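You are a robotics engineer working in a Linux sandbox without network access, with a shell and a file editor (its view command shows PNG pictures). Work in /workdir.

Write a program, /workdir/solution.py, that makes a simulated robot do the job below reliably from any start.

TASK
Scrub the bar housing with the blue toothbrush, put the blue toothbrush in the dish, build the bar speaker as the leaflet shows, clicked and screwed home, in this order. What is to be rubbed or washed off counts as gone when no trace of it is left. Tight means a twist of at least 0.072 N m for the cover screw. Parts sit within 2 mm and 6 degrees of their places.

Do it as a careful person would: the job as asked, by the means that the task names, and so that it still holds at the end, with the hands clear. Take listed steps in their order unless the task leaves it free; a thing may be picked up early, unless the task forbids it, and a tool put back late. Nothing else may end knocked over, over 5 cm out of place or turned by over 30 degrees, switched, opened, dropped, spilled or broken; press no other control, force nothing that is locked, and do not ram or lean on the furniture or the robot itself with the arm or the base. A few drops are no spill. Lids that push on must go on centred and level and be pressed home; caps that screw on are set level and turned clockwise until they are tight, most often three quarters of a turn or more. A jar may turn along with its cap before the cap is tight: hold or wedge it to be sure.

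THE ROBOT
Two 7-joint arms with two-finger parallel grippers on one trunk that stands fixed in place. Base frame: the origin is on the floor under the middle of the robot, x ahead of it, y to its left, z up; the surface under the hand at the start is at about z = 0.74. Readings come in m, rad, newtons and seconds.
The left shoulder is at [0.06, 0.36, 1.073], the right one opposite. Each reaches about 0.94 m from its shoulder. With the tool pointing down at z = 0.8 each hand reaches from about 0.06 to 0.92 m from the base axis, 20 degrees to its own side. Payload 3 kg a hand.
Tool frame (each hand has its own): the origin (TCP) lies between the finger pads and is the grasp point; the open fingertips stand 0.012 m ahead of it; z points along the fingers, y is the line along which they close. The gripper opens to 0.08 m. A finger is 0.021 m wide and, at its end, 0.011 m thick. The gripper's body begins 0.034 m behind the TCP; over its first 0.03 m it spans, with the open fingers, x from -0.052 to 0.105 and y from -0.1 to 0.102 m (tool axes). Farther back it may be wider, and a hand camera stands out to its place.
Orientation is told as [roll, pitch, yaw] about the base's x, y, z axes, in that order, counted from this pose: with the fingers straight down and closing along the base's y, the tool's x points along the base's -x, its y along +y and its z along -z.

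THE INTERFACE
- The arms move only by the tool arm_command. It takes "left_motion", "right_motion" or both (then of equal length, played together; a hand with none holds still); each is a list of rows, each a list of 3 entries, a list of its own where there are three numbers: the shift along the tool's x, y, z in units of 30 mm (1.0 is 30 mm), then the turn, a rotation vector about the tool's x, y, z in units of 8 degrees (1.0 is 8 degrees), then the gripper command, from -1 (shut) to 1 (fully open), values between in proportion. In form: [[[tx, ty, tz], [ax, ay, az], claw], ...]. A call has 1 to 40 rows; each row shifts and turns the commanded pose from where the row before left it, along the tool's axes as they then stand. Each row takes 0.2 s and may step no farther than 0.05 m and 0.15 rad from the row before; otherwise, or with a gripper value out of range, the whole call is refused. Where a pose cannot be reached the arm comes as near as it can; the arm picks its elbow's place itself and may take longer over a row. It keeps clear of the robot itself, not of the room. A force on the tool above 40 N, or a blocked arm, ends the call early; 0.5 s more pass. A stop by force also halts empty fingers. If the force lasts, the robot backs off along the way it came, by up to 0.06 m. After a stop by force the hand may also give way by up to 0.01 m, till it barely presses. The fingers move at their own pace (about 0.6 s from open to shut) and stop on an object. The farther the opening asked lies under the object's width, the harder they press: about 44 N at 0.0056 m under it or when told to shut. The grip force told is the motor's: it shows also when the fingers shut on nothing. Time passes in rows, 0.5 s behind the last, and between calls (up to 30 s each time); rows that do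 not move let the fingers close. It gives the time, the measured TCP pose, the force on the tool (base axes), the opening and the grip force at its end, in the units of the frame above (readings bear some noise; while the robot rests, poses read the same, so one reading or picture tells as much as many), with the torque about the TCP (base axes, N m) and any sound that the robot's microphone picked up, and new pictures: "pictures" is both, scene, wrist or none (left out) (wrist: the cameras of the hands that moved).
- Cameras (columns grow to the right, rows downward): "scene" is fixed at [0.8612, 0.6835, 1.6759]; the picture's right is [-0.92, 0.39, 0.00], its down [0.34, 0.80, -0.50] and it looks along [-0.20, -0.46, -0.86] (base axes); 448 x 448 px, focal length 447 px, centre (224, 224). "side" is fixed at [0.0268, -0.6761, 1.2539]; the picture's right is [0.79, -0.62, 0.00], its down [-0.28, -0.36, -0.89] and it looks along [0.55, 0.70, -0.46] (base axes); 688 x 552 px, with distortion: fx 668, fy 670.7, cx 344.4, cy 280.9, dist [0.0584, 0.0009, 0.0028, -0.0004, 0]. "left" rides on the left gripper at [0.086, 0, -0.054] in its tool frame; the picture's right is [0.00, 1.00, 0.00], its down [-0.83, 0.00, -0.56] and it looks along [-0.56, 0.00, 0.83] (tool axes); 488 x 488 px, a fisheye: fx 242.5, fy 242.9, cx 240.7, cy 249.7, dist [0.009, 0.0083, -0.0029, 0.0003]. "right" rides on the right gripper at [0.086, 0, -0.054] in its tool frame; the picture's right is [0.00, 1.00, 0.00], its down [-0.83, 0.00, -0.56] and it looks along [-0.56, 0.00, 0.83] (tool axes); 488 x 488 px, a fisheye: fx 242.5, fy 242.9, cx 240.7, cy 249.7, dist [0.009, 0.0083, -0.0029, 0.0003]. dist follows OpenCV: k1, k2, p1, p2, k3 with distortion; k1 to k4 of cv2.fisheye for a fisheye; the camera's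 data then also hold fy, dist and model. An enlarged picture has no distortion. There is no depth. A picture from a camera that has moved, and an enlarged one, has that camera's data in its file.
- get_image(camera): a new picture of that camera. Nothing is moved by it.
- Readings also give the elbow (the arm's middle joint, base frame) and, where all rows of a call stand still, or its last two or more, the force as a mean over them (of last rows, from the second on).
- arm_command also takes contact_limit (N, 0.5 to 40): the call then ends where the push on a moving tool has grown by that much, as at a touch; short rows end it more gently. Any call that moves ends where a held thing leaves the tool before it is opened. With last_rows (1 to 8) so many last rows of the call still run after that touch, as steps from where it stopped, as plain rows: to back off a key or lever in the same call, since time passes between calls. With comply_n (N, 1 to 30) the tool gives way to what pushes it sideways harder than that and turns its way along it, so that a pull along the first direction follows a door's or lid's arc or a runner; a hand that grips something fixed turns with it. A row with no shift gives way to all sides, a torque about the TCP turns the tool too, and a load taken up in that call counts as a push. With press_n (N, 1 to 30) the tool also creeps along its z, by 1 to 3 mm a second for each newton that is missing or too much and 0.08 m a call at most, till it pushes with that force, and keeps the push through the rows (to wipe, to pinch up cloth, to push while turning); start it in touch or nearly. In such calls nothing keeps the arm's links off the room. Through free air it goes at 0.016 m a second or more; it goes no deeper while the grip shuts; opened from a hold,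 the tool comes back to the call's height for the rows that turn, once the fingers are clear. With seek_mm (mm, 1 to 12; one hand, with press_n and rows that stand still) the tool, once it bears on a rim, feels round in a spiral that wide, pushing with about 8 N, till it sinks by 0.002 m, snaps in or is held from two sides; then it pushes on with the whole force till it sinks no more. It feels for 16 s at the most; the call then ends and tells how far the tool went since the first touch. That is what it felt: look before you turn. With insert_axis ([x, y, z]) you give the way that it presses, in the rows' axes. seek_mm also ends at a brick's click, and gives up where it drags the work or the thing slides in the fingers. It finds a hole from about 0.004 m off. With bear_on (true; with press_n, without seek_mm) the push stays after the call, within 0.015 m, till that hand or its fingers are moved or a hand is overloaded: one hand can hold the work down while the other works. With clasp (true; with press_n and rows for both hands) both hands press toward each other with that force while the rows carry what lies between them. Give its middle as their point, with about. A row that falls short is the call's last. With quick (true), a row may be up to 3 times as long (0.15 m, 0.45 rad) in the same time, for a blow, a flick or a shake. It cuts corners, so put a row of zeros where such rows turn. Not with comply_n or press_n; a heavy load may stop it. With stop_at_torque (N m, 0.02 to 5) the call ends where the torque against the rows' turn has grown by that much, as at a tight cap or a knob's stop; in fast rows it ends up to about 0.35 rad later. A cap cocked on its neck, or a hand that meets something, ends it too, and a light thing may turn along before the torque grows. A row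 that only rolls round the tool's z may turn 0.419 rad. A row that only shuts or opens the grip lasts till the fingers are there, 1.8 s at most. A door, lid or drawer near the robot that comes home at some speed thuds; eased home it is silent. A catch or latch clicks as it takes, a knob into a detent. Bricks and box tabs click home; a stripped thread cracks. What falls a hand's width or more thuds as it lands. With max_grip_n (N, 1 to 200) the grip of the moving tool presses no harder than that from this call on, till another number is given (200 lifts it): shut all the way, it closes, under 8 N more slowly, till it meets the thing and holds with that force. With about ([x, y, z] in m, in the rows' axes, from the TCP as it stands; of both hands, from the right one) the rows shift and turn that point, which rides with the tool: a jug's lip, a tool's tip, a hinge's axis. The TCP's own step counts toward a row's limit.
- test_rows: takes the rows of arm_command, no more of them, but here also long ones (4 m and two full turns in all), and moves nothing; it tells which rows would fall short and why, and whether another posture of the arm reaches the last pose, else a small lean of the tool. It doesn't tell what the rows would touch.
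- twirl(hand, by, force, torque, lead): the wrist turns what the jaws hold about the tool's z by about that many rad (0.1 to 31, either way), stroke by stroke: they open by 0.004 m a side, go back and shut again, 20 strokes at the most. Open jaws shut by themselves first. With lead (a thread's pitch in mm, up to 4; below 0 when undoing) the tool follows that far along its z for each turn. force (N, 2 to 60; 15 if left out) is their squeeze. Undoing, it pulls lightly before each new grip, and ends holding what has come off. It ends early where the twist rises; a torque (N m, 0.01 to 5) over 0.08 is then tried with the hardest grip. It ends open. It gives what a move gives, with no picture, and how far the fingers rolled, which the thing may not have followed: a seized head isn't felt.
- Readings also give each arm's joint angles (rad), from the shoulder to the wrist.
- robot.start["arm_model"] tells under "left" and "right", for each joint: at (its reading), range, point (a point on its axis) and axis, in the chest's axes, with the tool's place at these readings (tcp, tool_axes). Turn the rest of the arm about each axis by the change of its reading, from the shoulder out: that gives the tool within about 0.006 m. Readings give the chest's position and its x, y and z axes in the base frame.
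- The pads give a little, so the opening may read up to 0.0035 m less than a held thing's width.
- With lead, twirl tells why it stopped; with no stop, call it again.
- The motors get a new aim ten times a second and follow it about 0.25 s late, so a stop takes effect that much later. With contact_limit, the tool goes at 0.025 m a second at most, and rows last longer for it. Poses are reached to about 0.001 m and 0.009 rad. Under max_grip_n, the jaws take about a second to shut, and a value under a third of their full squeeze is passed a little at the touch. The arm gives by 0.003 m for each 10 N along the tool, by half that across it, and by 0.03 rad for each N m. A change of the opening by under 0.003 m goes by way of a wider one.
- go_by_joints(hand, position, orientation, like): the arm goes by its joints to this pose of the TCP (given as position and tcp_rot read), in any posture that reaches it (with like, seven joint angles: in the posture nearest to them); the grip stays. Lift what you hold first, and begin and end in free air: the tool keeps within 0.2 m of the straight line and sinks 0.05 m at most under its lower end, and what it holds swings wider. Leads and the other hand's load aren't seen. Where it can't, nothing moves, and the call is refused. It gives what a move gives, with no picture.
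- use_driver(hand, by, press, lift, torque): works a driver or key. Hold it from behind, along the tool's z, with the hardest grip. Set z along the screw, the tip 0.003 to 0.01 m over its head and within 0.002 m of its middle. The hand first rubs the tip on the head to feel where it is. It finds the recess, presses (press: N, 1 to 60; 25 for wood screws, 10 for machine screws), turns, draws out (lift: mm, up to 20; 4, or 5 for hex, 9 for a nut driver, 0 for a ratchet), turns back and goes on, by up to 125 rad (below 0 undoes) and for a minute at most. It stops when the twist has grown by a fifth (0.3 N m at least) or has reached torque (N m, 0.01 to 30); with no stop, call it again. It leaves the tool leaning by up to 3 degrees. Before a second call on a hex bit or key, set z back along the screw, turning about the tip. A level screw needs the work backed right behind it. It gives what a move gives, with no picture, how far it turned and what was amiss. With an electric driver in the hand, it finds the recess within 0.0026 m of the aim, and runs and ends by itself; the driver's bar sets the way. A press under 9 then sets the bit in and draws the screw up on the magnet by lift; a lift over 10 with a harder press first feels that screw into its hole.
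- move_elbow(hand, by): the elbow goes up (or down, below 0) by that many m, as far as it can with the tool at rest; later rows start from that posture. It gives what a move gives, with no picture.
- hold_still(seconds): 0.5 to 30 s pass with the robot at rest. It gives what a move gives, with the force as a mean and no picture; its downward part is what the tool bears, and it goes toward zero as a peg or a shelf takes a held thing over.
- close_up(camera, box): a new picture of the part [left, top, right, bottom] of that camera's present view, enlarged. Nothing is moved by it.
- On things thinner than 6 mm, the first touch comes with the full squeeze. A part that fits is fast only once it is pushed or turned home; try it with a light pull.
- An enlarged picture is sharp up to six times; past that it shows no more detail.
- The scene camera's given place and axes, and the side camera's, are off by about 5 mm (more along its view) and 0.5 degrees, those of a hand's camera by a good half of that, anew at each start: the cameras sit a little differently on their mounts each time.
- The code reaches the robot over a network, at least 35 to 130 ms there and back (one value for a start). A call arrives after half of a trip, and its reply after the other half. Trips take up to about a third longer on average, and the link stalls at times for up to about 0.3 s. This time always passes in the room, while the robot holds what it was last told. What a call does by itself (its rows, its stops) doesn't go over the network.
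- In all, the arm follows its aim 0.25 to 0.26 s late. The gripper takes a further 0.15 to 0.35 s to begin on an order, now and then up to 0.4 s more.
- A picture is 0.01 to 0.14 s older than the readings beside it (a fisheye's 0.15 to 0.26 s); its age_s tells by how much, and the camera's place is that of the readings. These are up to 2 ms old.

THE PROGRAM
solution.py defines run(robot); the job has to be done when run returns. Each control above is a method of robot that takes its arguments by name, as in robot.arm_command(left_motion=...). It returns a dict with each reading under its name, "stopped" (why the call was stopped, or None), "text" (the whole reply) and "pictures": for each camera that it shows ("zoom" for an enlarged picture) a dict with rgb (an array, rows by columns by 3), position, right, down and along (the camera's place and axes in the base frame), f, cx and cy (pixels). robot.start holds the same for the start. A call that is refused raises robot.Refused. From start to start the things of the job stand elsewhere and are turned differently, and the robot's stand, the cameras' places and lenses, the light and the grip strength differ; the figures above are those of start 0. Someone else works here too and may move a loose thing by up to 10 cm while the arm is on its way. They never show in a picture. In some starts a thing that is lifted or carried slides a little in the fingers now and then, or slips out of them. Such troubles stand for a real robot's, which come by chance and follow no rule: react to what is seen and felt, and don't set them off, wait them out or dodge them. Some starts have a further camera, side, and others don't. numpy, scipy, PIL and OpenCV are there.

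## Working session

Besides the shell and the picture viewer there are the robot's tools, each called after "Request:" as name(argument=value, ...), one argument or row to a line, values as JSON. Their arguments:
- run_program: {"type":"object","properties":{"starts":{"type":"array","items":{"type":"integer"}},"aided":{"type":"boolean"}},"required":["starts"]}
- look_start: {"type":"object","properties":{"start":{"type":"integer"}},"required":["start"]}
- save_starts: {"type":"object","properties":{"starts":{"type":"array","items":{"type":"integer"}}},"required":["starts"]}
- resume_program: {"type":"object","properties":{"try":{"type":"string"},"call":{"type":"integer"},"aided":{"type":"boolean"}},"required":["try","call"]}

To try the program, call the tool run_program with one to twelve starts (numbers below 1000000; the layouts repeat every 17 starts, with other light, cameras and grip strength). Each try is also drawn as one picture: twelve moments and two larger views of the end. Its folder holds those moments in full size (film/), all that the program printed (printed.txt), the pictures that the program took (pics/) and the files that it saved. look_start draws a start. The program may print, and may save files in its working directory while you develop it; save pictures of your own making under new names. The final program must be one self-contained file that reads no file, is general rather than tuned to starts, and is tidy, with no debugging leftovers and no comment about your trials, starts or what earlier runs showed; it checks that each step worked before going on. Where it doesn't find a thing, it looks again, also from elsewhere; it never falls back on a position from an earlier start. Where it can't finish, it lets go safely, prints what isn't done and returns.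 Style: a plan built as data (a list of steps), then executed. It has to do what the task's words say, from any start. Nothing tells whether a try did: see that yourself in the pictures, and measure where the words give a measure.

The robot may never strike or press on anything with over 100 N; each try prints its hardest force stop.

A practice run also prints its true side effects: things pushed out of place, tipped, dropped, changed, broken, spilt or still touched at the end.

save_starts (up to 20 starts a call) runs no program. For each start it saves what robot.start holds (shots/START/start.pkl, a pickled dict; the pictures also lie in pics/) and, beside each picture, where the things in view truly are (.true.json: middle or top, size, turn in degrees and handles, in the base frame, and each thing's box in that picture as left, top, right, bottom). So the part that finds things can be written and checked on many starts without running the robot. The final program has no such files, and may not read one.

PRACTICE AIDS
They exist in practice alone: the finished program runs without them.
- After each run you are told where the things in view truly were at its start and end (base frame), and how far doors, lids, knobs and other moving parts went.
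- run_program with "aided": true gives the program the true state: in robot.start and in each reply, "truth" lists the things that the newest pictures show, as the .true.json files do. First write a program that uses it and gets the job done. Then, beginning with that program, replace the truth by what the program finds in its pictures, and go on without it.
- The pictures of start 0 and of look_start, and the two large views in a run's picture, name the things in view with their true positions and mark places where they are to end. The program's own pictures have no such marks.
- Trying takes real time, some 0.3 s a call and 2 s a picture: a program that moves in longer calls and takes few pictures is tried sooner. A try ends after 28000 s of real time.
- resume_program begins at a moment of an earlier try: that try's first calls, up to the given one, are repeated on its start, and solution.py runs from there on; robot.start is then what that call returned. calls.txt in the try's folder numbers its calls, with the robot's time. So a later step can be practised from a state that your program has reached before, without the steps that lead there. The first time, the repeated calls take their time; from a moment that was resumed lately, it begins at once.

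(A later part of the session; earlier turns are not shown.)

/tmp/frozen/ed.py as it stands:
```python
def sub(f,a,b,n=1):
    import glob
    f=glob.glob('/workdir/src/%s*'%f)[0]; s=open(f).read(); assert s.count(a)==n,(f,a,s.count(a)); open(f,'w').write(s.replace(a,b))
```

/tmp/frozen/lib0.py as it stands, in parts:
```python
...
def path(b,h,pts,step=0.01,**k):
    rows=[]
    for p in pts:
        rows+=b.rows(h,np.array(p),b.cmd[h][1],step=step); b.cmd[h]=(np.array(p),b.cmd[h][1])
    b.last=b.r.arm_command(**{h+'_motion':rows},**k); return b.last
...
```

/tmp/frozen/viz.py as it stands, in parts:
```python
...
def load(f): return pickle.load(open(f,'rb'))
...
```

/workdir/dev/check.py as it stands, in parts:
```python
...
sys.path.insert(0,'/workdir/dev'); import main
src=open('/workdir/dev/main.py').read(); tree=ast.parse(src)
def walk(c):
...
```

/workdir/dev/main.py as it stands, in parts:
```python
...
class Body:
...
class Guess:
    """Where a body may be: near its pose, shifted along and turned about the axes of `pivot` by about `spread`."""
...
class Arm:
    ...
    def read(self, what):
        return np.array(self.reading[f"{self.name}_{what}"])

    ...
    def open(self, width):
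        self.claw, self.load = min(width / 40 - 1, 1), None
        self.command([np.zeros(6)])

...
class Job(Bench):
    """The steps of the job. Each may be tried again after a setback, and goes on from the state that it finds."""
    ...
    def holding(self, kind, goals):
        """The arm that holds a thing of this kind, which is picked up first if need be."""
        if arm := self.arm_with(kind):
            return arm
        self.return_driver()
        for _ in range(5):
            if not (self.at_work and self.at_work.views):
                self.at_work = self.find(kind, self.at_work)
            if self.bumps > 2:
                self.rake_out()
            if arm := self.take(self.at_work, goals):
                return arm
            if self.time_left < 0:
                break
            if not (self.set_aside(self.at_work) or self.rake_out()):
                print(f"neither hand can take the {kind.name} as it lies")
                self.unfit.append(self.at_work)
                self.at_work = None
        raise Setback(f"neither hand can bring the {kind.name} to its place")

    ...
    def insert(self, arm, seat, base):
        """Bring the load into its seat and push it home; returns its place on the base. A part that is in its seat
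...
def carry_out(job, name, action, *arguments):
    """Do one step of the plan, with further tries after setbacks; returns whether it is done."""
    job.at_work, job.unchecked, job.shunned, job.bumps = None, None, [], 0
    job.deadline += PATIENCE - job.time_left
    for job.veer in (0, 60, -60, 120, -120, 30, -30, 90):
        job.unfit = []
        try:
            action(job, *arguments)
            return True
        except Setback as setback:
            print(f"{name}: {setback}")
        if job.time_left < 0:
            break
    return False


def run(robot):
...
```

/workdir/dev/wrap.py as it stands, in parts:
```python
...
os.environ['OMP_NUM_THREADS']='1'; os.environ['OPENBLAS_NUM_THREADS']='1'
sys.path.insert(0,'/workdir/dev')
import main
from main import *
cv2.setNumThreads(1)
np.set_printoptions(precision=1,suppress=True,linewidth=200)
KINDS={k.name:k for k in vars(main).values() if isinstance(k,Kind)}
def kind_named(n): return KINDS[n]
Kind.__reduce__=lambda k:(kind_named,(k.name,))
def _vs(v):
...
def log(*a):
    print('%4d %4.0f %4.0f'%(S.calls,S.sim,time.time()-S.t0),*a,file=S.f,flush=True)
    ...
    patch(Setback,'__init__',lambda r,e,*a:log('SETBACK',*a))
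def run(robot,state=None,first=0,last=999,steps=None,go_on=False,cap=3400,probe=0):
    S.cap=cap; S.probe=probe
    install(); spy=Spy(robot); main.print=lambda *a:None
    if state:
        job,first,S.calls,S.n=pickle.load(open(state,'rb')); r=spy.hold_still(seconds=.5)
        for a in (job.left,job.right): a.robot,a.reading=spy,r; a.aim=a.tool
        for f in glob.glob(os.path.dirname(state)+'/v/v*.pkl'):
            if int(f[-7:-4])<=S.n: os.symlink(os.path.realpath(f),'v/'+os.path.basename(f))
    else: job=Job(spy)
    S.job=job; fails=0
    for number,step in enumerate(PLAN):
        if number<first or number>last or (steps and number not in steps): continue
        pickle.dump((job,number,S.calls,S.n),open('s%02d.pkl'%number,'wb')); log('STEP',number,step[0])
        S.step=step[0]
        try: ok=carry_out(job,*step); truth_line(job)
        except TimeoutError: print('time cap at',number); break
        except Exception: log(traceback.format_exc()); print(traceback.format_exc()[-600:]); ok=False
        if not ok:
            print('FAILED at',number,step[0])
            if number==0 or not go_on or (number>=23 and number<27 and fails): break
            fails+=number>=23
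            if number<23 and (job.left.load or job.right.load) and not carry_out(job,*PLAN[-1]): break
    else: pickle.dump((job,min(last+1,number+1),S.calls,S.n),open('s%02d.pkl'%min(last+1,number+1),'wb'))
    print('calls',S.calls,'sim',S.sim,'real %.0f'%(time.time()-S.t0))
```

```bash
cd /workdir; cat src/7_bench.py
```

```text
# ---------------------------------------------------------------------------------------------------------------------
# Finding, taking and setting down

LOOSE = [(COVER, 1), (DISH, 1), (BOARD, 1), (BRUSH, 1), (BATTERY, 1), (TUBE, 2), (DRIVER, 2), (CLAMP, 2), (GASKET, 2),
         (PLUG, 1), (FOOT, 2), (SCREW, 4)]
WORK_AREA = np.array([(-140, -620), (480, 600)])  # around the housing
BACKGROUND = np.array([(200, -400), (600, 400)])
SAG = 0.45  # from which on an arm is straightened
TALLEST, LOW = 235, 25  # the heights of the tallest thing that may stand on the mat, and of the usual ones


@dataclass(frozen=True)
class Seat:
    """Where a kind belongs on a base, how hard it is pushed home, and from how high at the most it is let go."""
    kind: Kind
    base: Kind
    place: tuple
    push: float = 3
    clicks: bool = False
    drop: float = 0
    slack: float = 1.2  # how far above its place it may be felt to stop
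    play: float = 3.5  # how far to the side it may be seen to sit
    leeway: tuple = ((pose(), 0),)  # changes of the place that will do, with their costs

    def goals(self, base):
        turns = [pose(yaw=yaw) for yaw in np.arange(self.kind.turns) * 360 / self.kind.turns]
        poses, costs = zip(*[(raised(base.pose @ frame(self.place) @ change @ turn, self.drop), cost)
                             for change, cost in self.leeway for turn in turns])
        return Goals(np.array(poses), np.array(costs, float))


class Bench:
    """What is known of the bench, and the two arms that work at it."""

    def __init__(self, robot):
        self.left, self.right = Arm(robot, "left"), Arm(robot, "right")
        self.bodies = []  # all that is known to be there
        self.mounted = []  # the housing, and what moves with it
        self.leads = []  # doubtful sightings
        self.litter = Relief([], BENCH)  # whatever else is seen on the mat
        self.shunned = []  # tool poses of the grasps that the present step has tried
        self.bumps = 0  # how often in the present step a finger has met something on its way to a grasp
        self.unfit = []  # what the present try has found and cannot take
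        self.deadline = 0  # of the present step, by the robot's clock
        self.veer = 0  # the yaw that is added to all looks, so that each try of a step sees things from elsewhere
        self.ground = TABLE + TALLEST  # until the tall things are known, they may be anywhere
        self.area = None

    def one(self, kind):
        for body in [*self.mounted, *self.bodies]:
            if body.kind is kind:
                return body
        raise Setback(f"the {kind.name} is missing")

    def without(self, *bodies):
        return [body for body in self.bodies if body not in bodies]

    @property
    def settled(self):
        return self.without(self.left.load, self.right.load)

    @property
    def time_left(self):
        return self.deadline - max(arm.reading["time_s"] for arm in (self.left, self.right))

    def arms_for(self, point):
        """Both arms, first the one on the point's side of the housing."""
        middle = self.mounted[0].middle[1] if self.mounted else 0
        return [self.left, self.right][::1 if point[1] > middle - 1 else -1]

    def park(self, arm):
        goal = frame(arm.shoulder * (1, 1.7, 1) + (450, 0, -20)) @ DOWN
        if norm(arm.tool[:3, 3] - goal[:3, 3]) > 20:
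            self.move(arm, goal)

    def travel(self, arm, goal):
        """Bring the tool to the goal, with the other arm out of the way."""
        self.park(self.right if arm is self.left else self.left)
        self.move(arm, goal)

    def move(self, arm, goal):
        """Go straight up, over all that is in the way, and straight down to the goal."""
        relief = Relief(self.without(arm.load), BENCH, self.ground)
        if arm.sag > SAG:
            clear = raised(arm.aim, max(45 + 45 * arm.sag * bool(arm.load) - arm.room(relief, arm.aim, 40), 0))
            if np.isfinite(arm.strain(clear)):
                arm.follow([clear])
                arm.straighten()
        way = arm.way_to(goal)
        lack = np.maximum(16 - arm.room(relief, way, 20), 0)
        way[:, 2, 3] = arched(way[:, 2, 3] + lack)
        arm.follow(map(arm.within_reach, [way[0]] * 3 * int(lack[0] > 1) + list(way[1:])), rest=1)
        if lack[-1] > 1 and arm.feel_down(goal, 5, 6):
            arm.rise(15)
            raise Setback(f"the {arm.name} hand met something on its way down")
        if arm.sag > SAG and arm.room(relief, goal, 40) > 40 + 45 * arm.sag * bool(arm.load):
            arm.straighten()

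    def look(self, arm, point, size, distance=None, yaw=0, lean=0):
        others = self.without(arm.load)
        screens = [body for body in others if body.gap(point) > 1]
        distance = max(distance or max(170, 0.9 * size), 270 if arm.load else 0)
        relief = Relief(others, BENCH, self.ground)
        self.travel(arm, vantage(arm, point, distance, yaw + self.veer, lean, relief, screens))
        view = arm.picture(point, size)
        view.hand += [replace(arm.load)] if arm.load else []
        return view

    def examine(self, arm, body, turn=0):
        """Pictures from above and from the side: of the body, or of both its ends if it is long."""
        size, yaw = np.clip(2 * body.shape.radius + 50, 90, 150), arm.yaw + turn
        ends = [150, -150] if body.shape.radius > 150 else [0]
        return [self.look(arm, carried(body.pose, (0, end, body.shape.middle[2] + 5)), size, 140, yaw, lean)
                for end, leans in zip(ends, [(35, 0), (0, 35)]) for lean in leans]

    def find_housing(self):
        """Look for the housing from where the hands are, then from other places."""
        area = np.array([(250, -450), (900, 450)])
        views = [arm.picture(arm.tool[:3, 3] * (1, 0.5, 0) + UP * TABLE, 560) for arm in (self.left, self.right)]
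        for point in [None, *(np.array([x, y, TABLE]) for x in (450, 620) for y in (120, -120))]:
            if point is not None:
                views.append(self.look(self.arms_for(point)[0], point, 500, 400))
            for fit in search(FULL_NEST, views, [(TABLE, area)], [])[:1]:
                if fit.good:
                    self.mounted = [Body(HOUSING, fit.body.pose @ pose(yaw=180 * (fit.body.pose[0, 0] < 0)))]
                    self.bodies = [Body(NEST, fit.body.pose), *self.mounted]
                    return
        raise Setback("the housing is not to be seen")

    def survey(self, shift=(0, 0), yaw=0):
        """Pictures of the whole work area from above."""
        places = [(x, y) for k, y in enumerate(range(440, -441, -220)) for x in (0, 270)[::(-1) ** k]]
        points = [np.r_[self.mounted[0].middle[:2] + place + shift, TABLE] for place in places]
        return [self.look(self.arms_for(point)[0], point, 340, 370, yaw) for point in points]

    def note(self, kind, count, views, area=None):
        """Search the views for that many of the kind; what is sure goes among the bodies, the rest among the leads."""
        plate = TABLE + NEST_PLATE, np.quantile(self.one(NEST).corners[:, :2], (0, 1), axis=0)
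        floors = [(TABLE, self.area if area is None else area)] + [plate] * int(kind.shape.radius < 20)
        fits = search(kind, views, floors, self.settled, count)
        sure = [fit.body for fit in fits[:count] if fit.good]
        self.bodies += sure
        self.leads += [fit.body for fit in fits if fit.body not in sure and fit.quality > 0.4 * kind.least]
        return sure

    def note_litter(self, views, low, high):
        """Note what the views show on the mat between these corners, apart from the known bodies."""
        grid = Grid(BENCH.low + np.multiply(BENCH.index(low), BENCH.cell), high, BENCH.cell)
        maps, seen = mosaic(views, ["mat"], grid, TABLE + 8, self.settled)
        bare = Relief(self.settled, grid).under(grid.places(), 4) == TABLE
        strange = cv2.morphologyEx((seen & bare & (maps["mat"] < 0.1)).astype(np.uint8), cv2.MORPH_OPEN, grid.disc(2))
        self.litter.heights[BENCH.index(grid.places()[seen | ~bare])] = TABLE + 16.0 * strange[seen | ~bare]
        self.litter.widened.clear()

    def calibrate(self, arm):
        """Measure the housing from several sides, and with it where the camera sits on the hand."""
        housing = self.mounted[0]
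        views = [self.look(arm, carried(housing.pose, (0, arm.side * y, 20)), 150, 180, yaw, lean)
                 for y, yaw, lean in [(140, -90, 30), (140, 60, 30), (0, 0, 25), (-140, -45, 0)]]
        fit, arm.eye.mount = max((fit_mount(replace(housing, pose=housing.pose @ pose(yaw=flip)), views,
                                            [self.one(NEST)]) for flip in (0, 180)), key=lambda entry: entry[0].edges)
        if fit.edges < 0.5 or norm(change_between(MOUNT, arm.eye.mount)[3:]) > 1.3:
            arm.eye.mount = MOUNT
            raise Setback(f"the {arm.name} camera's pictures of the housing do not agree")
        housing.pose, housing.views = fit.body.pose, housing.views + tuple(views)

    def look_around(self):
        self.ground = TABLE + TALLEST
        self.find_housing()
        views = self.survey()
        self.area = mat_area(views, self.mounted[0].middle[:2] + WORK_AREA)
        for kind, area in [(TOOL_BLOCK, self.area), (LEAFLET, self.mounted[0].middle[:2] + BACKGROUND)]:
            if not self.note(kind, 1, views, area):
                views += self.survey((40, 60), -120)
                if not self.note(kind, 1, views, area):
                    raise Setback(f"the {kind.name} is not to be seen")
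        self.note_drivers(views)
        self.ground, self.leads = TABLE + LOW, []
        views.append(self.look(self.right, self.one(TOOL_BLOCK).pose[:3, 3] + (52, 0, 0), 260, 280, 180))
        self.calibrate(self.right)
        self.calibrate(self.left)
        self.area = mat_area(views, self.area + [[-15], [15]])
        self.refit(self.one(TOOL_BLOCK), views, (2, 2, 0, 0, 0, 1))
        self.note_drivers(views)
        self.refit(self.one(LEAFLET), views, (3, 4, 0, 0, 0, 1))
        for kind, count in LOOSE:
            self.note(kind, count, views)
        self.note_litter(views, *self.area)

    def note_drivers(self, views):
        """Tell by their colours in which of the block's two holes each driver stands."""
        stand = self.one(TOOL_BLOCK)
        orders = [[Body(kind, stand.pose @ pose(yaw=flip) @ pose(0, y, 6)) for kind, y in
                   [(ELECTRIC_DRIVER, 42), (HAND_DRIVER, -42)]] for flip in (0, 180)]
        drivers = max(orders, key=lambda order: sum(view.colour_match(body, body.pose[None], [])[0][0]
                                                    for body in order for view in views))
        stand.pose = drivers[0].pose @ pose(0, -42, -6)
        self.bodies = [body for body in self.bodies if body.kind not in (ELECTRIC_DRIVER, HAND_DRIVER)] + drivers

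    def refit(self, body, views, spread=(1.2, 1.2, 0, 0, 0, 0.3)):
        """Measure a known body anew; all that is mounted moves as one."""
        fit = measure([Guess(body, spread)], views, self.without(body))
        if fit.good:
            change = fit.body.pose @ inv(body.pose)
            for moved in self.mounted if body in self.mounted else [body]:
                moved.pose = change @ moved.pose
        return fit.good

    def floors(self, kind, point, reach):
        """The heights of the wide surfaces that the kind may lie on within that reach of the point, widest first."""
        wide = [body for body in self.settled if body.shape.radius > 100 and body.kind not in (LEAFLET, kind)]
        heights = Relief(wide, around(point, reach, 1)).heights
        levels, counts = np.unique(heights // 4, return_counts=True)
        return [float(np.median(heights[heights // 4 == levels[k]])) for k in np.argsort(-counts)
                if counts[k] > 0.04 * heights.size]

    def inspect(self, lead, reach):
        """Look down on the lead's place; returns the thing, if it is within that reach, as one of the bodies."""
        self.bodies, kind = self.without(lead), lead.kind
        size = 2 * (kind.shape.radius + reach) + 30
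        view = self.look(self.arms_for(lead.middle)[0], lead.middle, size)
        area = np.clip(lead.middle[:2] + [[-reach], [reach]], *self.area)
        fits = search(kind, [view], [(floor, area) for floor in self.floors(kind, lead.middle, reach)], self.settled)
        found = [fit.body for fit in fits[:1] if fit.good]
        self.bodies += found
        self.note_litter([view], lead.middle - size / 2, lead.middle + size / 2)
        return found[0] if found else None

    def find(self, kind, first=None):
        """A loose thing of this kind, seen from close by; those by the tool block come last. Looks where it was,
        then around there, then everywhere."""
        stand = self.one(TOOL_BLOCK)
        for everywhere in (False, True):
            if everywhere:
                self.note(kind, 1, self.survey((45, -self.veer / 2), -150))
            known = [body for body in self.without(*self.mounted, *self.unfit) if body.kind is kind]
            for lead in sorted(known, key=lambda body: (body is not first, -stand.gap(body.middle))):
                body = self.inspect(lead, 15)
                if not body and (lead := self.inspect(lead, 115)):
                    body = self.inspect(lead, 15)
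                if body:
                    return body
            for lead in [lead for lead in self.leads if lead.kind is kind]:
                self.leads.remove(lead)
                if body := self.inspect(lead, 15):
                    return body
        raise Setback(f"the {kind.name} is not to be seen")

    def choose_grasp(self, body, goals, shunned):
        """The arm that is to take the body to one of the goals, and its grasp; or None."""
        site = Site(self.bodies, body.middle, self.litter)
        goal_site = Site(self.without(body), goals.poses[0, :3, 3], self.litter)
        choice, least = None, np.inf
        for arm in self.arms_for(body.middle):
            grasp = least > 20 and best_grasp(arm, body, site, goals, goal_site, shunned)
            if grasp and grasp.cost < least:
                choice, least = (arm, grasp), grasp.cost
        return choice

    def look_again(self, arm, body):
        """Measure the body anew, with a further picture from where the hand is."""
        view, others = arm.picture(body.middle, min(2 * body.shape.radius + 30, 160)), self.without(body)
        floor = self.floors(body.kind, body.middle, 4)[0]
        guesses = [Guess(body, (1, 1, 1, 1, 1, 0 if spins(body.kind, body.pose) else 2), None, 0.88, TABLE),
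                   *ways_to_lie(body, floor, 1, 2), *other_rests(body, floor)]
        fit = measure(guesses, [*body.views, view], others, tries=6)
        if not refine(Guess(fit.body, np.zeros(6)), [view], others).good:
            body.views = ()
            raise Setback(f"the {body.kind.name} is no longer where it was seen")
        body.pose, body.views = fit.body.pose, (*body.views, view)

    def take(self, body, goals):
        """Take hold of the body in a way that suits the goals; returns the arm that holds it, or None if none can."""
        shunned = list(self.shunned)
        for _ in range(3):
            if not (choice := self.choose_grasp(body, goals, shunned)):
                return None
            (arm, grasp), seen = choice, body.pose
            self.shunned.append(body.pose @ grasp.before)
            arm.open(grasp.opening)
            self.travel(arm, raised(body.pose @ grasp.before, 40))
            self.look_again(arm, body)
            if norm(change_between(seen, body.pose) / (2, 2, 2, 4, 4, 4)) < 1:
                break
        tool, body.views = body.pose @ grasp.before, ()
        arm.follow([raised(tool, 30)])
        touched = arm.feel_down(tool, 5, 4)
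        if touched and (arm.tool - tool)[2, 3] > 2:
            self.bumps += 1
            arm.rise(30)
            raise Setback(f"a finger met something beside the {body.kind.name}")
        if not touched and norm(arm.tool[:3, 3] - tool[:3, 3]) > 1.0:
            arm.follow([tool])
        off = change_between(np.eye(4), inv(arm.tool) @ tool) * (1, 0, 1, 0, 1, 0)
        arm.shut(grasp.grip.force)
        if not -3.5 < arm.opening - grasp.grip.width < 2:
            arm.open(grasp.opening)
            arm.rise(30)
            raise Setback(f"the fingers missed the {body.kind.name}")
        arm.load, arm.hold = body, nudged(np.eye(4), off) @ inv(grasp.after)
        arm.width, arm.origin = grasp.grip.width, arm.tool @ arm.hold
        return arm

    def check_hold(self, arm, view):
        """Measure how the load sits in the fingers: as before, squared up by the pads, or after sliding in them."""
        pads, skew = view.tool @ pose(z=8), np.degrees(np.arcsin(arm.hold[1, 2] * np.sign(arm.hold[2, 2])))
        guesses = []
        for share in np.linspace(0, 1, int(abs(skew) / 3) + 1):
            body = replace(arm.load, pose=pads @ pose(roll=share * skew) @ pose(z=-8) @ arm.hold)
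            guesses += [Guess(body, (0.5, 0.3 + abs(skew) / 20, 0.15, 1, 1.2, 1), pads),
                        Guess(body, (3, 0.4, 3, 2, 6, 2), pads, odds=0.7)]
        fit = measure(guesses, [view], [], len(guesses))
        if fit.edges < 0.4:
            slid = [Guess(replace(arm.load, pose=pads @ pose(pitch=pitch) @ pose(z=-8) @ arm.hold),
                          (4, 0.5, 4, 3, 5, 3), pads) for pitch in range(-30, 31, 15)]
            fit = max(fit, measure(slid, [view], []), key=lambda fit: fit.edges)
        if fit.edges > 0.35:
            arm.hold = inv(view.tool) @ fit.body.pose
            arm.load.pose = arm.tool @ arm.hold
        return fit.edges > 0.35

    def lack(self, arm, tool, side, below):
        """By how much the tool pose must be raised for the fingers and the load to have that much room."""
        relief = Relief(self.without(arm.load), around(carried(tool, arm.hold[:3, 3]), arm.load.shape.radius + 90, 0.5))
        return below - relief.headroom(arm.tips(tool), side)

    def best_goal(self, arm, goals):
        site = Site(self.without(arm.load), goals.poses[0, :3, 3], self.litter)
        for ease in (0, 3):
            grip, width = inv(arm.hold) @ pose(z=-ease), arm.width - ease
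            cost, goal = goals.best(arm, grip, arm.posture(arm.tool)[2], width, site)
            if np.isfinite(cost):
                return goal
        raise Setback(f"the {arm.load.kind.name} cannot be set down as it is held")

    def let_go(self, arm):
        arm.ease()
        arm.open(64 if arm.load.kind is ELECTRIC_DRIVER else max(arm.opening + 3.3, arm.width + 2))
        arm.rise(52)

    def put_back(self, arm):
        """Set the load down where it was taken."""
        tool = arm.origin @ inv(arm.hold)
        self.travel(arm, raised(tool, 20))
        arm.feel_down(raised(tool, -2), 3)
        self.let_go(arm)

    def clutter(self, *without):
        """A relief of all but these bodies, in which the litter and the table beyond the mat stand out as well."""
        relief, places = Relief(self.without(*without), BENCH), BENCH.places()[..., :2]
        relief.heights = np.maximum(relief.heights, self.litter.heights)
        relief.heights[((places < self.area[0]) | (places > self.area[1])).any(-1)] += 10
        return relief

    def free_spot(self, arm):
        """A place on the mat that is within easy reach of the arm and has much room around it."""
        places, heights = BENCH.places(TABLE), self.clutter().heights
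        room = np.min([BENCH.cell * cv2.distanceTransform((heights < TABLE + high).astype(np.uint8), cv2.DIST_L2, 3)
                       - more for high, more in [(1, 0), (25, 50), (60, 130)]], axis=0)
        worth = np.minimum(room, 70) - 0.1 * np.abs(norm((places - arm.shoulder)[..., :2], axis=-1) - 450)
        return places[np.unravel_index(worth.argmax(), worth.shape)]

    def set_aside(self, body):
        """Move the body to a free spot: upright if the hand can turn it so far, else with its top to the arm's side.
        Returns whether a hand could take it."""
        arm = self.arms_for(body.middle)[0]
        spot = self.free_spot(arm)
        self.note_litter([self.look(arm, spot, 260)], spot - 130, spot + 130)
        spot = self.free_spot(arm)
        poses = np.array([frame(spot) @ pose(yaw=yaw) @ resting(body.kind, rest)
                          for rest in body.kind.rests for yaw in range(0, 360, 15)])
        outward = arm.side * unit(np.cross(UP, spot - arm.shoulder))
        costs = angle_between(poses[:, :3, 2], UP + 0.4 * outward) / 12
        for goals in (Goals(poses[:24], costs[:24]), Goals(poses, costs))[:len(body.kind.rests)]:
            if arm := self.take(body, goals):
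                break
        else:
            return False
        goal = self.best_goal(arm, goals)
        self.travel(arm, raised(goal, 15) @ inv(arm.hold))
        self.check_hold(arm, arm.picture(body.middle, 2 * min(body.shape.radius, 50) + 50))
        arm.feel_down(raised(goal, -3) @ inv(arm.hold))
        self.let_go(arm)
        return True
```

```bash
cd /workdir; cat src/5_arms.py src/6_plans.py
```

```text
# ---------------------------------------------------------------------------------------------------------------------
# The arms

DOWN = pose(pitch=180)
UPPER_ARM, FOREARM, REACH = 327, 392.5, 712
FLANGE, WRIST = 207, 88  # from the TCP back along the tool, and from there across to the wrist


class Setback(Exception):
    """Something went otherwise than planned; the step may be tried again."""


def box_skin(low, high, spacing):
    axes = [np.linspace(a, b, int(np.ceil((b - a) / spacing)) + 1) for a, b in zip(low, high)]
    points = np.stack(np.meshgrid(*axes), -1).reshape(-1, 3)
    return points[((points == low) | (points == high)).any(1)]


FINGER_SKIN = np.vstack([box_skin((-9, 0, -4), (9, 11.5, 12), 2.3), box_skin((-10.5, 0, -34), (10.5, 25, -4), 3.5)])
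PALM_BOX, CAMERA_BOX = ((-22, -103, -112), (22, 103, -34)), ((75, -18, -84), (111, 18, -47))
HAND_SKIN = np.vstack([box_skin(*PALM_BOX, 12), box_skin(*CAMERA_BOX, 12),
                       box_skin((-51, -16, -80), (-27, 16, -42), 12), box_skin((22, -10, -100), (80, 10, -65), 20),
                       box_skin((10, -75, -160), (75, -10, -115), 22),
                       *(circle(44, z) for z in range(-210, -100, 25))])
HAND_CORNERS = np.vstack([box_skin(*box, 300) for box in (PALM_BOX, CAMERA_BOX)])
BOWL = np.vstack([circle(1, 0), circle(0.87, -0.5), circle(0.5, -0.87)[::2], [(0, 0, -1)]])
# Balls along the forearm, which bulges inward: their share of the way from wrist to elbow, offset and radius.
FOREARM_BALLS = np.array([*((share / 10, 0, 58) for share in range(7)), (0, 65, 60), (0.17, 85, 38), (0.34, 75, 38)])


def fingers(opening):
    finger = FINGER_SKIN + (0, opening / 2, 0)
    return np.vstack([finger, finger * (1, -1, 1)])


class Arm:
    """One arm with its camera. `load` is the body that it holds, and `hold` that body's pose in the tool's frame."""

    def __init__(self, robot, name):
        start = robot.start
        chest = frame(1000 * np.array(start["chest position"]), np.transpose(start["chest axes"]))
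        self.robot, self.name, self.reading = robot, name, start
        self.shoulder = carried(chest, 1000 * np.array(start["arm_model"][name]["point"][0]))
        self.side = np.sign(self.shoulder[1])
        self.lens = {key: start["pictures"][name][key] for key in ("f", "cx", "cy")}
        self.eye = Eye(MOUNT, mat_tint(start["pictures"][name]["rgb"]))
        self.claw, self.load, self.hold = 1.0, None, None
        self.width = None  # of the load, between the pads
        self.origin = None  # the load's pose where it was taken
        self.clicked = False  # whether the load was heard to snap in, and not to pop out again
        self.aim = self.tool  # the pose that the arm is told to hold; it follows in steps of 1 mm and half a degree

    def read(self, what):
        return np.array(self.reading[f"{self.name}_{what}"])

    @property
    def tool(self):
        return frame(1000 * self.read("position"), Rotation.from_euler("xyz", self.read("tcp_rot")).as_matrix()) @ DOWN

    @property
    def opening(self):
        return 1000 * float(self.read("opening"))

    @property
    def yaw(self):
        return np.degrees(np.arctan2(-self.tool[0, 1], self.tool[1, 1]))

    def posture(self, tools):
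        """For each tool pose, with the elbow up: the wrist, the elbow, and the last joint's turn from its middle."""
        along = tools[..., :3, 2]
        flange, elbow = tools[..., :3, 3] - FLANGE * along, self.shoulder
        for _ in range(3):
            outward = unit(np.cross(along, np.cross(flange - elbow, along)))
            wrist = flange - WRIST * outward
            span, ahead = norm(wrist - self.shoulder, axis=-1, keepdims=True), unit(wrist - self.shoulder)
            foot = np.clip((span ** 2 + UPPER_ARM ** 2 - FOREARM ** 2) / (2 * span), -UPPER_ARM, UPPER_ARM)
            upward = unit(UP - ahead * ahead[..., 2:])
            elbow = self.shoulder + foot * ahead + np.sqrt(UPPER_ARM ** 2 - foot ** 2) * upward
        twist = np.degrees(np.arctan2(*(-(outward * tools[..., :3, axis]).sum(-1) for axis in (1, 0))))
        return wrist, elbow, (twist + 45 * self.side + 180) % 360 - 180

    def strain(self, tools):
        """What each tool pose costs in reach and in the last joint's turn; infinite where the arm cannot take it."""
        wrist, elbow, twist = self.posture(tools)
        spare = REACH - norm(wrist - self.shoulder, axis=-1)
        along, across = tools[..., :3, 2], unit(np.cross(UP, wrist - self.shoulder))
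        inward = np.cross(across, unit(tools[..., :3, 3] - FLANGE * along - elbow))
        bent = (along * inward).sum(-1) + np.abs((along * across).sum(-1)) > 0.05  # the wrist cannot bend back
        cost = np.maximum(25 - spare, 0) / 8 + np.maximum(np.abs(twist) - 130, 0) / 10
        return np.where(bent & (spare > 0) & (np.abs(twist) < 154), cost, np.inf)

    def within_reach(self, tool):
        """The tool pose, leaned toward the shoulder about its tip or its load's by as little as the arm needs."""
        tip = frame((tool @ self.hold if self.load else tool)[:3, 3])
        leans = np.outer(np.arange(12), np.r_[0, 0, 0, unit(np.cross(UP, self.shoulder - tip[:3, 3]))])
        tools = nudged(tip, leans) @ inv(tip) @ tool
        return tools[np.isfinite(self.strain(tools)).argmax()]

    def bulk(self, tools):
        """Points on the hand's body, the camera, the wrist and the forearm, for each tool pose."""
        wrist, elbow, _ = self.posture(tools)
        inward = self.side * unit(np.cross(elbow - wrist, tools[..., :3, 2]))
        centres = wrist[..., None, :] + FOREARM_BALLS[:, :2] @ np.stack([elbow - wrist, inward], axis=-2)
        forearm = (centres[..., None, :] + BOWL * FOREARM_BALLS[:, 2:, None]).reshape(tools.shape[:-2] + (-1, 3))
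        return np.concatenate([carried(tools, HAND_SKIN), forearm], axis=-2)

    def tips(self, tools):
        """Points on the fingers and on what they hold, for each tool pose."""
        held = [carried(self.hold, np.vstack([self.load.shape.skin[0], self.load.shape.corners]))] if self.load else []
        return carried(tools, np.vstack([fingers(self.opening), *held]))

    def room(self, relief, tools, margin):
        """How far the arm and its load could go down from each tool pose, with that margin to the sides."""
        return np.minimum(relief.headroom(self.tips(tools), margin), relief.headroom(self.bulk(tools), margin))

    def way_to(self, goal):
        """Closely spaced poses from here to the goal; the hand turns the way round that its last joint allows."""
        ends = np.array([self.aim, goal])
        swings = np.array([Rotation.align_vectors([end[:3, 2]], [-UP])[0].as_rotvec(degrees=True) for end in ends])
        level = Rotation.from_rotvec(-swings, degrees=True).as_matrix() @ ends[:, :3, :3]
        yaws, twists = np.degrees(np.arctan2(-level[:, 0, 1], level[:, 1, 1])), self.posture(ends)[2]
        yaws[1] -= 360 * np.round((np.diff(yaws) - np.diff(twists))[0] / 360)
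        stops = np.c_[ends[:, :3, 3], swings, yaws]
        count = int(np.abs(np.diff(stops, axis=0) / (33, 33, 33, 6, 6, 6, 8)).max()) + 2
        return np.array([nudged(pose(yaw=stop[6]) @ DOWN, stop[:6]) for stop in np.linspace(*stops, count)])

    def call(self, control, **arguments):
        try:
            self.reading = getattr(self.robot, control)(**arguments)
        except self.robot.Refused as refusal:
            raise Setback(f"the robot refused: {refusal}") from refusal
        for sound in re.findall("snap|pop", " ".join(re.findall("^heard: .*", self.reading["text"], re.MULTILINE))):
            self.clicked = sound == "snap"
        if self.load:
            kind, self.load.pose = self.load.kind, self.tool @ self.hold
            if self.opening < self.width / 3 or "left the" in (self.reading["stopped"] or ""):
                self.open(self.width + 2)
                raise Setback(f"the {kind.name} slipped out of the fingers")

    def command(self, rows, **options):
        """Play rows of shifts and turns in the tool's axes; returns whether a touch ended them."""
        rows = [[list(np.divide(row[:3], 30)), list(np.divide(row[3:], 8)), self.claw] for row in rows]
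        for first in range(0, len(rows), 40):
            self.call("arm_command", **{f"{self.name}_motion": rows[first:first + 40]}, **options)
            stopped = self.reading["stopped"] or ""
            if "as much as was asked" in stopped or (stopped and "seek_mm" in options):
                return True
            if stopped or "out of reach" in self.reading["text"]:
                raise Setback(f"the {self.name} arm did not get through: {stopped or 'out of reach'}")
        return False

    def follow(self, poses, step=45, rest=0, **options):
        """Go through the poses in straight lines, then wait for `rest` rows; returns whether a touch came first."""
        rows, poses = [], [self.aim, *poses]
        for here, there in zip(poses, poses[1:]):
            change = change_between(here, there)
            count = int(max(norm(change[:3]) / step, norm(change[3:]) / 8.3)) + 1
            rows += [(change.reshape(2, 3) @ axes).ravel() / count
                     for axes in nudged(here, np.outer(np.arange(count) / count, change))[:, :3, :3]]
        try:
            touched = self.command(rows + [np.zeros(6)] * rest, **options)
        finally:
            self.aim = self.tool
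        miss = change_between(poses[-1], self.tool)
        if not touched and "press_n" not in options and norm(miss[3:]) < 0.8:
            trust = 0.5 if norm(poses[-1][:3, 3] - poses[0][:3, 3]) < 30 and norm(miss[:3]) < 2.5 else 0.85
            self.aim = frame(trust * miss[:3]) @ poses[-1]
        return touched

    @property
    def sag(self):
        """How far the upper arm has rolled, in radians, taking the elbow from its place on top."""
        return abs(self.read("joint angles")[2])

    def straighten(self):
        """Bring the elbow back on top; the tool needs some free air around it."""
        like = self.read("joint angles")
        like[:3] = (like[0] + like[2] + np.pi) % (2 * np.pi) - np.pi, like[1] * np.cos(like[2]), 0
        with suppress(self.robot.Refused):
            self.reading = self.robot.go_by_joints(hand=self.name, position=list(self.read("position")),
                                                   orientation=list(self.read("tcp_rot")), like=list(like))
        self.aim = self.tool

    def rise(self, height):
        self.follow([self.within_reach(raised(self.aim, height))])

    def feel_down(self, goal, step=2, limit=3):
        """Go slowly to the goal; returns whether a touch came first."""
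        return self.follow([goal], step, contact_limit=limit)

    def line_up(self, goal, point):
        """Go over the goal at the present height; returns the goal, shifted so that this point of the tool's frame
        gets to its place although the hand is turned a little otherwise than it is told."""
        self.follow([raised(goal, self.aim[2, 3] - goal[2, 3])], rest=1)
        return frame((goal - self.tool)[:3, :3] @ point) @ goal

    def press(self, force, poses=(), step=7, rest=8, **options):
        """Push straight down with the force, while going through the poses."""
        self.follow(poses, step, rest, press_n=force, insert_axis=list(-self.tool[2, :3]), **options)

    def ease(self):
        """Take back a push that lasts."""
        self.call("hold_still", seconds=0.5)
        force = self.read("force")
        if norm(force) > 2.5:
            self.follow([frame(force * (0.15, 0.15, 0.35)) @ self.aim])
            self.aim = self.tool

    def open(self, width):
        self.claw, self.load = min(width / 40 - 1, 1), None
        self.command([np.zeros(6)])

    def shut(self, force):
        self.claw = -1
        self.command([np.zeros(6)], max_grip_n=force)
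        self.call("hold_still", seconds=0.5)

    def picture(self, point, size):
        """An enlarged picture, about `size` across, around the point."""
        self.call("hold_still", seconds=1.0)
        local = carried(inv(self.tool @ self.eye.mount), point)
        pixel = self.lens["f"] * np.arctan2(norm(local[:2]), local[2]) * unit(local[:2])
        half = int(np.clip(self.lens["f"] * np.arctan(size / 2 / norm(local)), 40, 150))
        u, v = np.clip(pixel + (self.lens["cx"], self.lens["cy"]), half + 1, 486 - half).astype(int).tolist()
        box = [u - half, v - half, u + half, v + half]
        picture = self.robot.close_up(camera=self.name, box=box)["pictures"]["zoom"]
        axes = np.transpose([picture[axis] for axis in ("right", "down", "along")]) @ MOUNT[:3, :3].T
        return View(picture, self.eye, frame(self.tool[:3, 3], Rotation.from_matrix(axes).as_matrix()), self.opening)
# ---------------------------------------------------------------------------------------------------------------------
# Choosing where to look from and how to take hold

BENCH = Grid((150, -850), (1250, 850), 2)
FINGER_ROOM = dict(sides=[(0.5, 7), (1.5, 3), (3, 0)], least=0, enough=2.5)
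BULK_ROOM = dict(sides=[(7, 6), (12, 2), (20, 0)], least=3, enough=10)
GAPS = [(5, 0), (2.5, 1.5)]  # between an open finger and the thing, and what so little costs


def tightness(relief, points, sides, least, enough):
    """The cost of the room beside and below each set of points; infinite where there is less than the least below."""
    rooms = np.array([relief.headroom(points, side) for side, _ in sides])
    costs = 4 * (np.maximum(enough - rooms, 0) / (enough - least)) ** 2 + [[cost] for _, cost in sides]
    return np.where(rooms > least, costs, np.inf).min(0)


def slant(tools):
    return angle_between(tools[..., :3, 2], -UP)


class Site:
    """A place for the hand to work at. `litter` tells the heights of whatever else may lie there."""

    def __init__(self, bodies, point, litter):
        self.bench, self.close, self.litter = Relief(bodies, BENCH), Relief(bodies, around(point, 120, 0.5)), litter

    def admits(self, tools, opening):
        """A quick test of tool poses, by the corners of the hand and of the fingertips."""
        tips = [(x, y * (opening / 2 + out), 12) for x in (-9, 9) for y in SIGNS for out in (0, 11.5)]
        return (self.bench.headroom(carried(tools, HAND_CORNERS), 7) > BULK_ROOM["least"]) & \
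            (self.close.headroom(carried(tools, tips), 0.5) > FINGER_ROOM["least"])

    def cost(self, arm, tools, opening):
        tips, bulk = carried(tools, fingers(opening)), arm.bulk(tools)
        cluttered = (self.litter.headroom(tips, 2) < 0) | (self.litter.headroom(bulk, 6) < 0)
        return tightness(self.close, tips, **FINGER_ROOM) + tightness(self.bench, bulk, **BULK_ROOM) + 8 * cluttered


@dataclass
class Goals:
    """Poses of which any will do for a thing, with what each costs."""
    poses: np.ndarray
    costs: np.ndarray

    def ease(self, arm, grips, twists):
        """The tool poses for each grip and goal, and their costs in open space."""
        tools = self.poses @ grips[..., None, :, :]
        turning = np.abs(arm.posture(tools)[2] - twists[..., None]) / 200
        return tools, self.costs + arm.strain(tools) + slant(tools) / 12 + turning

    def best(self, arm, grip, twist, opening, site):
        """The cost and the pose of the goal that is easiest with this grip."""
        tools, costs = self.ease(arm, grip, np.array(twist))
        within = np.isfinite(costs) & site.admits(tools, opening)
        costs[~within] = np.inf
        if within.any():
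            costs[within] += site.cost(arm, tools[within], opening)
        return costs.min(), self.poses[costs.argmin()]


@dataclass
class Grasp:
    """The tool's pose in the thing's frame before and after the fingers shut, and the opening for coming down."""
    grip: Grip = None
    before: np.ndarray = None
    after: np.ndarray = None
    opening: float = 0
    cost: float = 45


@cache
def grip_poses(grip, sideways, roll, skew):
    """The tool's poses for the grip, rolled and skewed so far about the pads' touch: before and after the fingers
    shut, and their costs. With `sideways` they include those that come from the thing's side."""
    tilts = grip.tilts + (60, -60, 75, -75, 90, -90) * sideways
    choices = np.array([(*top, *rest) for top, *rest in product(grip.tops, grip.yaws, tilts, grip.bites,
                                                                (0, 3.5, -3.5, 6.5, -6.5))])
    tops, (yaws, tilts, bites, offsets) = choices[:, :3], choices[:, 3:].T
    touches, turns, pads = np.tile(np.eye(4), (3, len(choices), 1, 1))
    turns[:, :3, :3] = Rotation.from_euler("ZY", np.c_[yaws, tilts + 180], degrees=True).as_matrix()
    touches[:, :3, 3], pads[:, :3, 3] = tops - np.outer(bites / 2, UP), np.c_[offsets, 0 * bites, bites / 2 - 12]
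    costs = 4 * (1 - bites / grip.bites[0]) + (offsets / 4) ** 2 + norm(tops - grip.tops[0], axis=1) / 20
    return *(inv(grip.lying) @ touches @ pose(yaw=yaw) @ turns @ pose(roll=roll) @ pads for yaw in (skew, 0)), costs


def best_grasp(arm, body, site, goals, goal_site, shunned=()):
    """The cheapest grasp with which the arm can take the body and bring it to one of the goals, or None."""
    best, bar = Grasp(), Grasp.cost  # the bar counts on part of the tightness at the goal that the best grasp has
    ways = [(7 * rank + 0.7 * abs(roll) + 0.3 * abs(skew), grip, roll, skew)
            for rank, grip in enumerate(body.kind.grips) for roll in (0, 5, -5, 10, -10, 15, -15)
            for skew in (grip.skews if body.pose[2] @ grip.lying[2] > 0.9 else [0])]
    for least, grip, roll, skew in sorted(ways, key=lambda way: way[0]):
        if least >= bar:
            break
        befores, afters, costs = grip_poses(grip, len(body.kind.rests) > 1, roll, skew)
        span = (grip.width + 26 * np.sin(np.radians(abs(skew)))) / np.cos(np.radians(skew))
        tools = body.pose @ befores
        twists = arm.posture(tools)[2]
        costs = least + costs + arm.strain(tools) + slant(tools) / 12 + np.abs(twists) / 200
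        costs += 5 * np.any([norm(tools[:, :3, :3] - tool[:3, :3], axis=(1, 2)) < 0.4 for tool in shunned], axis=0)
        near = (costs < bar) & np.any([site.admits(tools, span + 2 * gap) for gap, _ in GAPS], axis=0)
        bounds = np.full(len(costs), np.inf)  # the costs in open space
        bounds[near] = costs[near] + goals.ease(arm, afters[near], twists[near])[1].min(-1)
        for picks in np.array_split(np.argsort(bounds), len(bounds) // 30 + 1):
            picks = picks[bounds[picks] < bar]
            if not len(picks):
                break
            rooms = np.array([site.cost(arm, tools[picks], span + 2 * gap) + cost for gap, cost in GAPS])
            for pick, room, which in zip(picks, rooms.min(0), rooms.argmin(0)):
                if bounds[pick] + room < bar:
                    cost = costs[pick] + room + goals.best(arm, afters[pick], twists[pick], grip.width, goal_site)[0]
                    if cost < best.cost:
                        best = Grasp(grip, befores[pick], afters[pick], span + 2 * GAPS[which][0], cost)
                        bar = 0.4 * cost + 0.6 * (bounds[pick] + room)
    return best if best.grip else None


def vantage(arm, point, distance, yaw, lean, relief, bodies):
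    """A tool pose from which the camera sees the point, about from that distance and yaw, and leaning so far."""
    sights = (8,) if arm.load else (24, 8)  # between the fingers' direction and the line of sight
    choices = np.array(list(product(range(0, 360, 15), (0, 15, 30), (0, 40, 90, 160), sights)))
    tools = np.array([frame(point) @ pose(pitch=-lean - more, yaw=yaw + turn) @ pose(z=distance + back, pitch=sight)
                      @ DOWN @ frame(-MOUNT[:3, 3]) for turn, more, back, sight in choices])
    costs = np.abs((choices[:, 0] + 180) % 360 - 180) / 70 + choices[:, 1:] @ (0.15, 0.02, -0.02)
    costs += 2 * arm.strain(tools)
    best, least = None, np.inf
    for k in np.argsort(costs):
        if costs[k] >= least:
            break
        if arm.room(relief, tools[k], 20) > 15:
            marks = circle(6, 4) + point
            hidden = np.any([body.hides(marks, carried(tools[k], MOUNT[:3, 3])) for body in bodies] or [[0]], axis=0)
            if costs[k] + 12 * hidden.mean() < least:
                best, least = tools[k], costs[k] + 12 * hidden.mean()
    if best is None:
        raise Setback(f"the {arm.name} hand finds no place to look from")
    return best


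def arched(heights):
    """The lowest arch that stays above these heights."""
    steps = np.arange(len(heights))
    return np.max([np.interp(steps, ends, heights[list(ends)], -np.inf, -np.inf) for ends in combinations(steps, 2)], 0)
```

```bash
cd /workdir; python3 - <<'P'
import sys; sys.path.insert(0,'dev')
from ed import sub
sub('8', "            self.bouts *= abs(roll) < 35\n", "            if abs(roll) > 35:\n                self.bouts = []\n")
P
bash dev/build.sh; python3 dev/check.py
cat > dev/merged <<'F'
#!/bin/bash
# merged "wrap.run arguments": self-contained solution.py = main.py + the logging wrapper
bash /workdir/dev/build.sh; cd /workdir; ARGS="$1" python3 - <<'P'
import os
w=open('dev/wrap.py').read()
w=w.replace("sys.path.insert(0,'/workdir/dev')\nimport main\nfrom main import *\n",'''class Proxy:
    def __getattr__(s,n):
        if n not in globals(): raise AttributeError(n)
        return globals()[n]
    def __setattr__(s,n,v): globals()[n]=v
main=sys.modules['main']=sys.modules['wrap']=Proxy()
for c in list(globals().values()):
    if isinstance(c,type) and c.__module__==Job.__module__ and c is not Job: c.__module__='main'
Job.__module__='main'
''').replace("vars(main).values()","list(globals().values())").replace("Kind.__reduce__=","kind_named.__module__='wrap'\nKind.__reduce__=")
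w=w.replace("; main.print=lambda *a:None","").replace("def run(robot,","def logged_run(robot,")
m=open('dev/main.py').read()
m=m.replace('            print(f"{name}: {setback}")','            pass').replace('print(f"neither hand can take the {kind.name} as it lies")','log("UNFIT")')
open('solution.py','w').write("import os\nos.environ['OMP_NUM_THREADS']='1'; os.environ['OPENBLAS_NUM_THREADS']='1'\n"+m+"\n\n"+w+"def run(robot): logged_run(robot,%s)\n"%os.environ['ARGS'])
P
F
chmod +x dev/merged; dev/merged "cap=5400,go_on=True"; head -30 dev/main.py; ls shots | head -3; df -h /workdir | tail -1
mkdir -p /tmp/t1 && cd /tmp/t1 && python3 - <<'P'
import pickle,importlib.util,numpy as np
spec=importlib.util.spec_from_file_location('sol','/workdir/solution.py'); m=importlib.util.module_from_spec(spec); spec.loader.exec_module(m)
class R:
    start=pickle.load(open('/workdir/shots/0/start.pkl','rb'))
    class Refused(Exception): pass
    def hold_still(s,**k): raise TimeoutError
m.run(R())
import subprocess
print(subprocess.run(['python3','-c',"import sys; sys.path.insert(0,'/workdir/dev'); import wrap,pickle; print(pickle.load(open('s00.pkl','rb')))"],capture_output=True,text=True))
print(len(pickle.dumps([m.Body(m.SCREW,np.eye(4)),m.Guess(m.Body(m.SCREW,np.eye(4)),(1,)*6)])))
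P
```

```text
long lines []
"""Scrub the bar housing, put the toothbrush in the dish, and build the bar speaker.

Every thing has a model made of convex solids. The models serve to find the things in the pictures of the hand
cameras, to measure their poses by their edges, and to keep the hands clear of them. The job is the list PLAN.
Lengths are in mm, angles in degrees and forces in N; poses are 4 x 4 matrices in the base frame.
"""
import re
from contextlib import suppress
from dataclasses import dataclass, field, replace
from functools import cache, cached_property, lru_cache, partial
from itertools import combinations, product

import cv2
import numpy as np
from numpy.linalg import inv, norm
from scipy.spatial import ConvexHull
from scipy.spatial.transform import Rotation

TABLE = 740.0
UP = np.array([0.0, 0.0, 1.0])
CREASE = 40  # a sharper bend between two faces shows as a line


# ---------------------------------------------------------------------------------------------------------------------
# Geometry

def frame(position=(0, 0, 0), axes=np.eye(3)):
    result = np.eye(4)
    result[:3, :3], result[:3, 3] = axes, position
    return result
0
1
10
/dev/vda        252G   17G   65G  21% /
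time cap at 0
calls 1 sim 0 real 0
CompletedProcess(args=['python3', '-c', "import sys; sys.path.insert(0,'/workdir/dev'); import wrap,pickle; print(pickle.load(open('s00.pkl','rb')))"], returncode=0, stdout='(<main.Job object at 0x7fc53f736e40>, 0, 0, 0)\n', stderr='')
857
```

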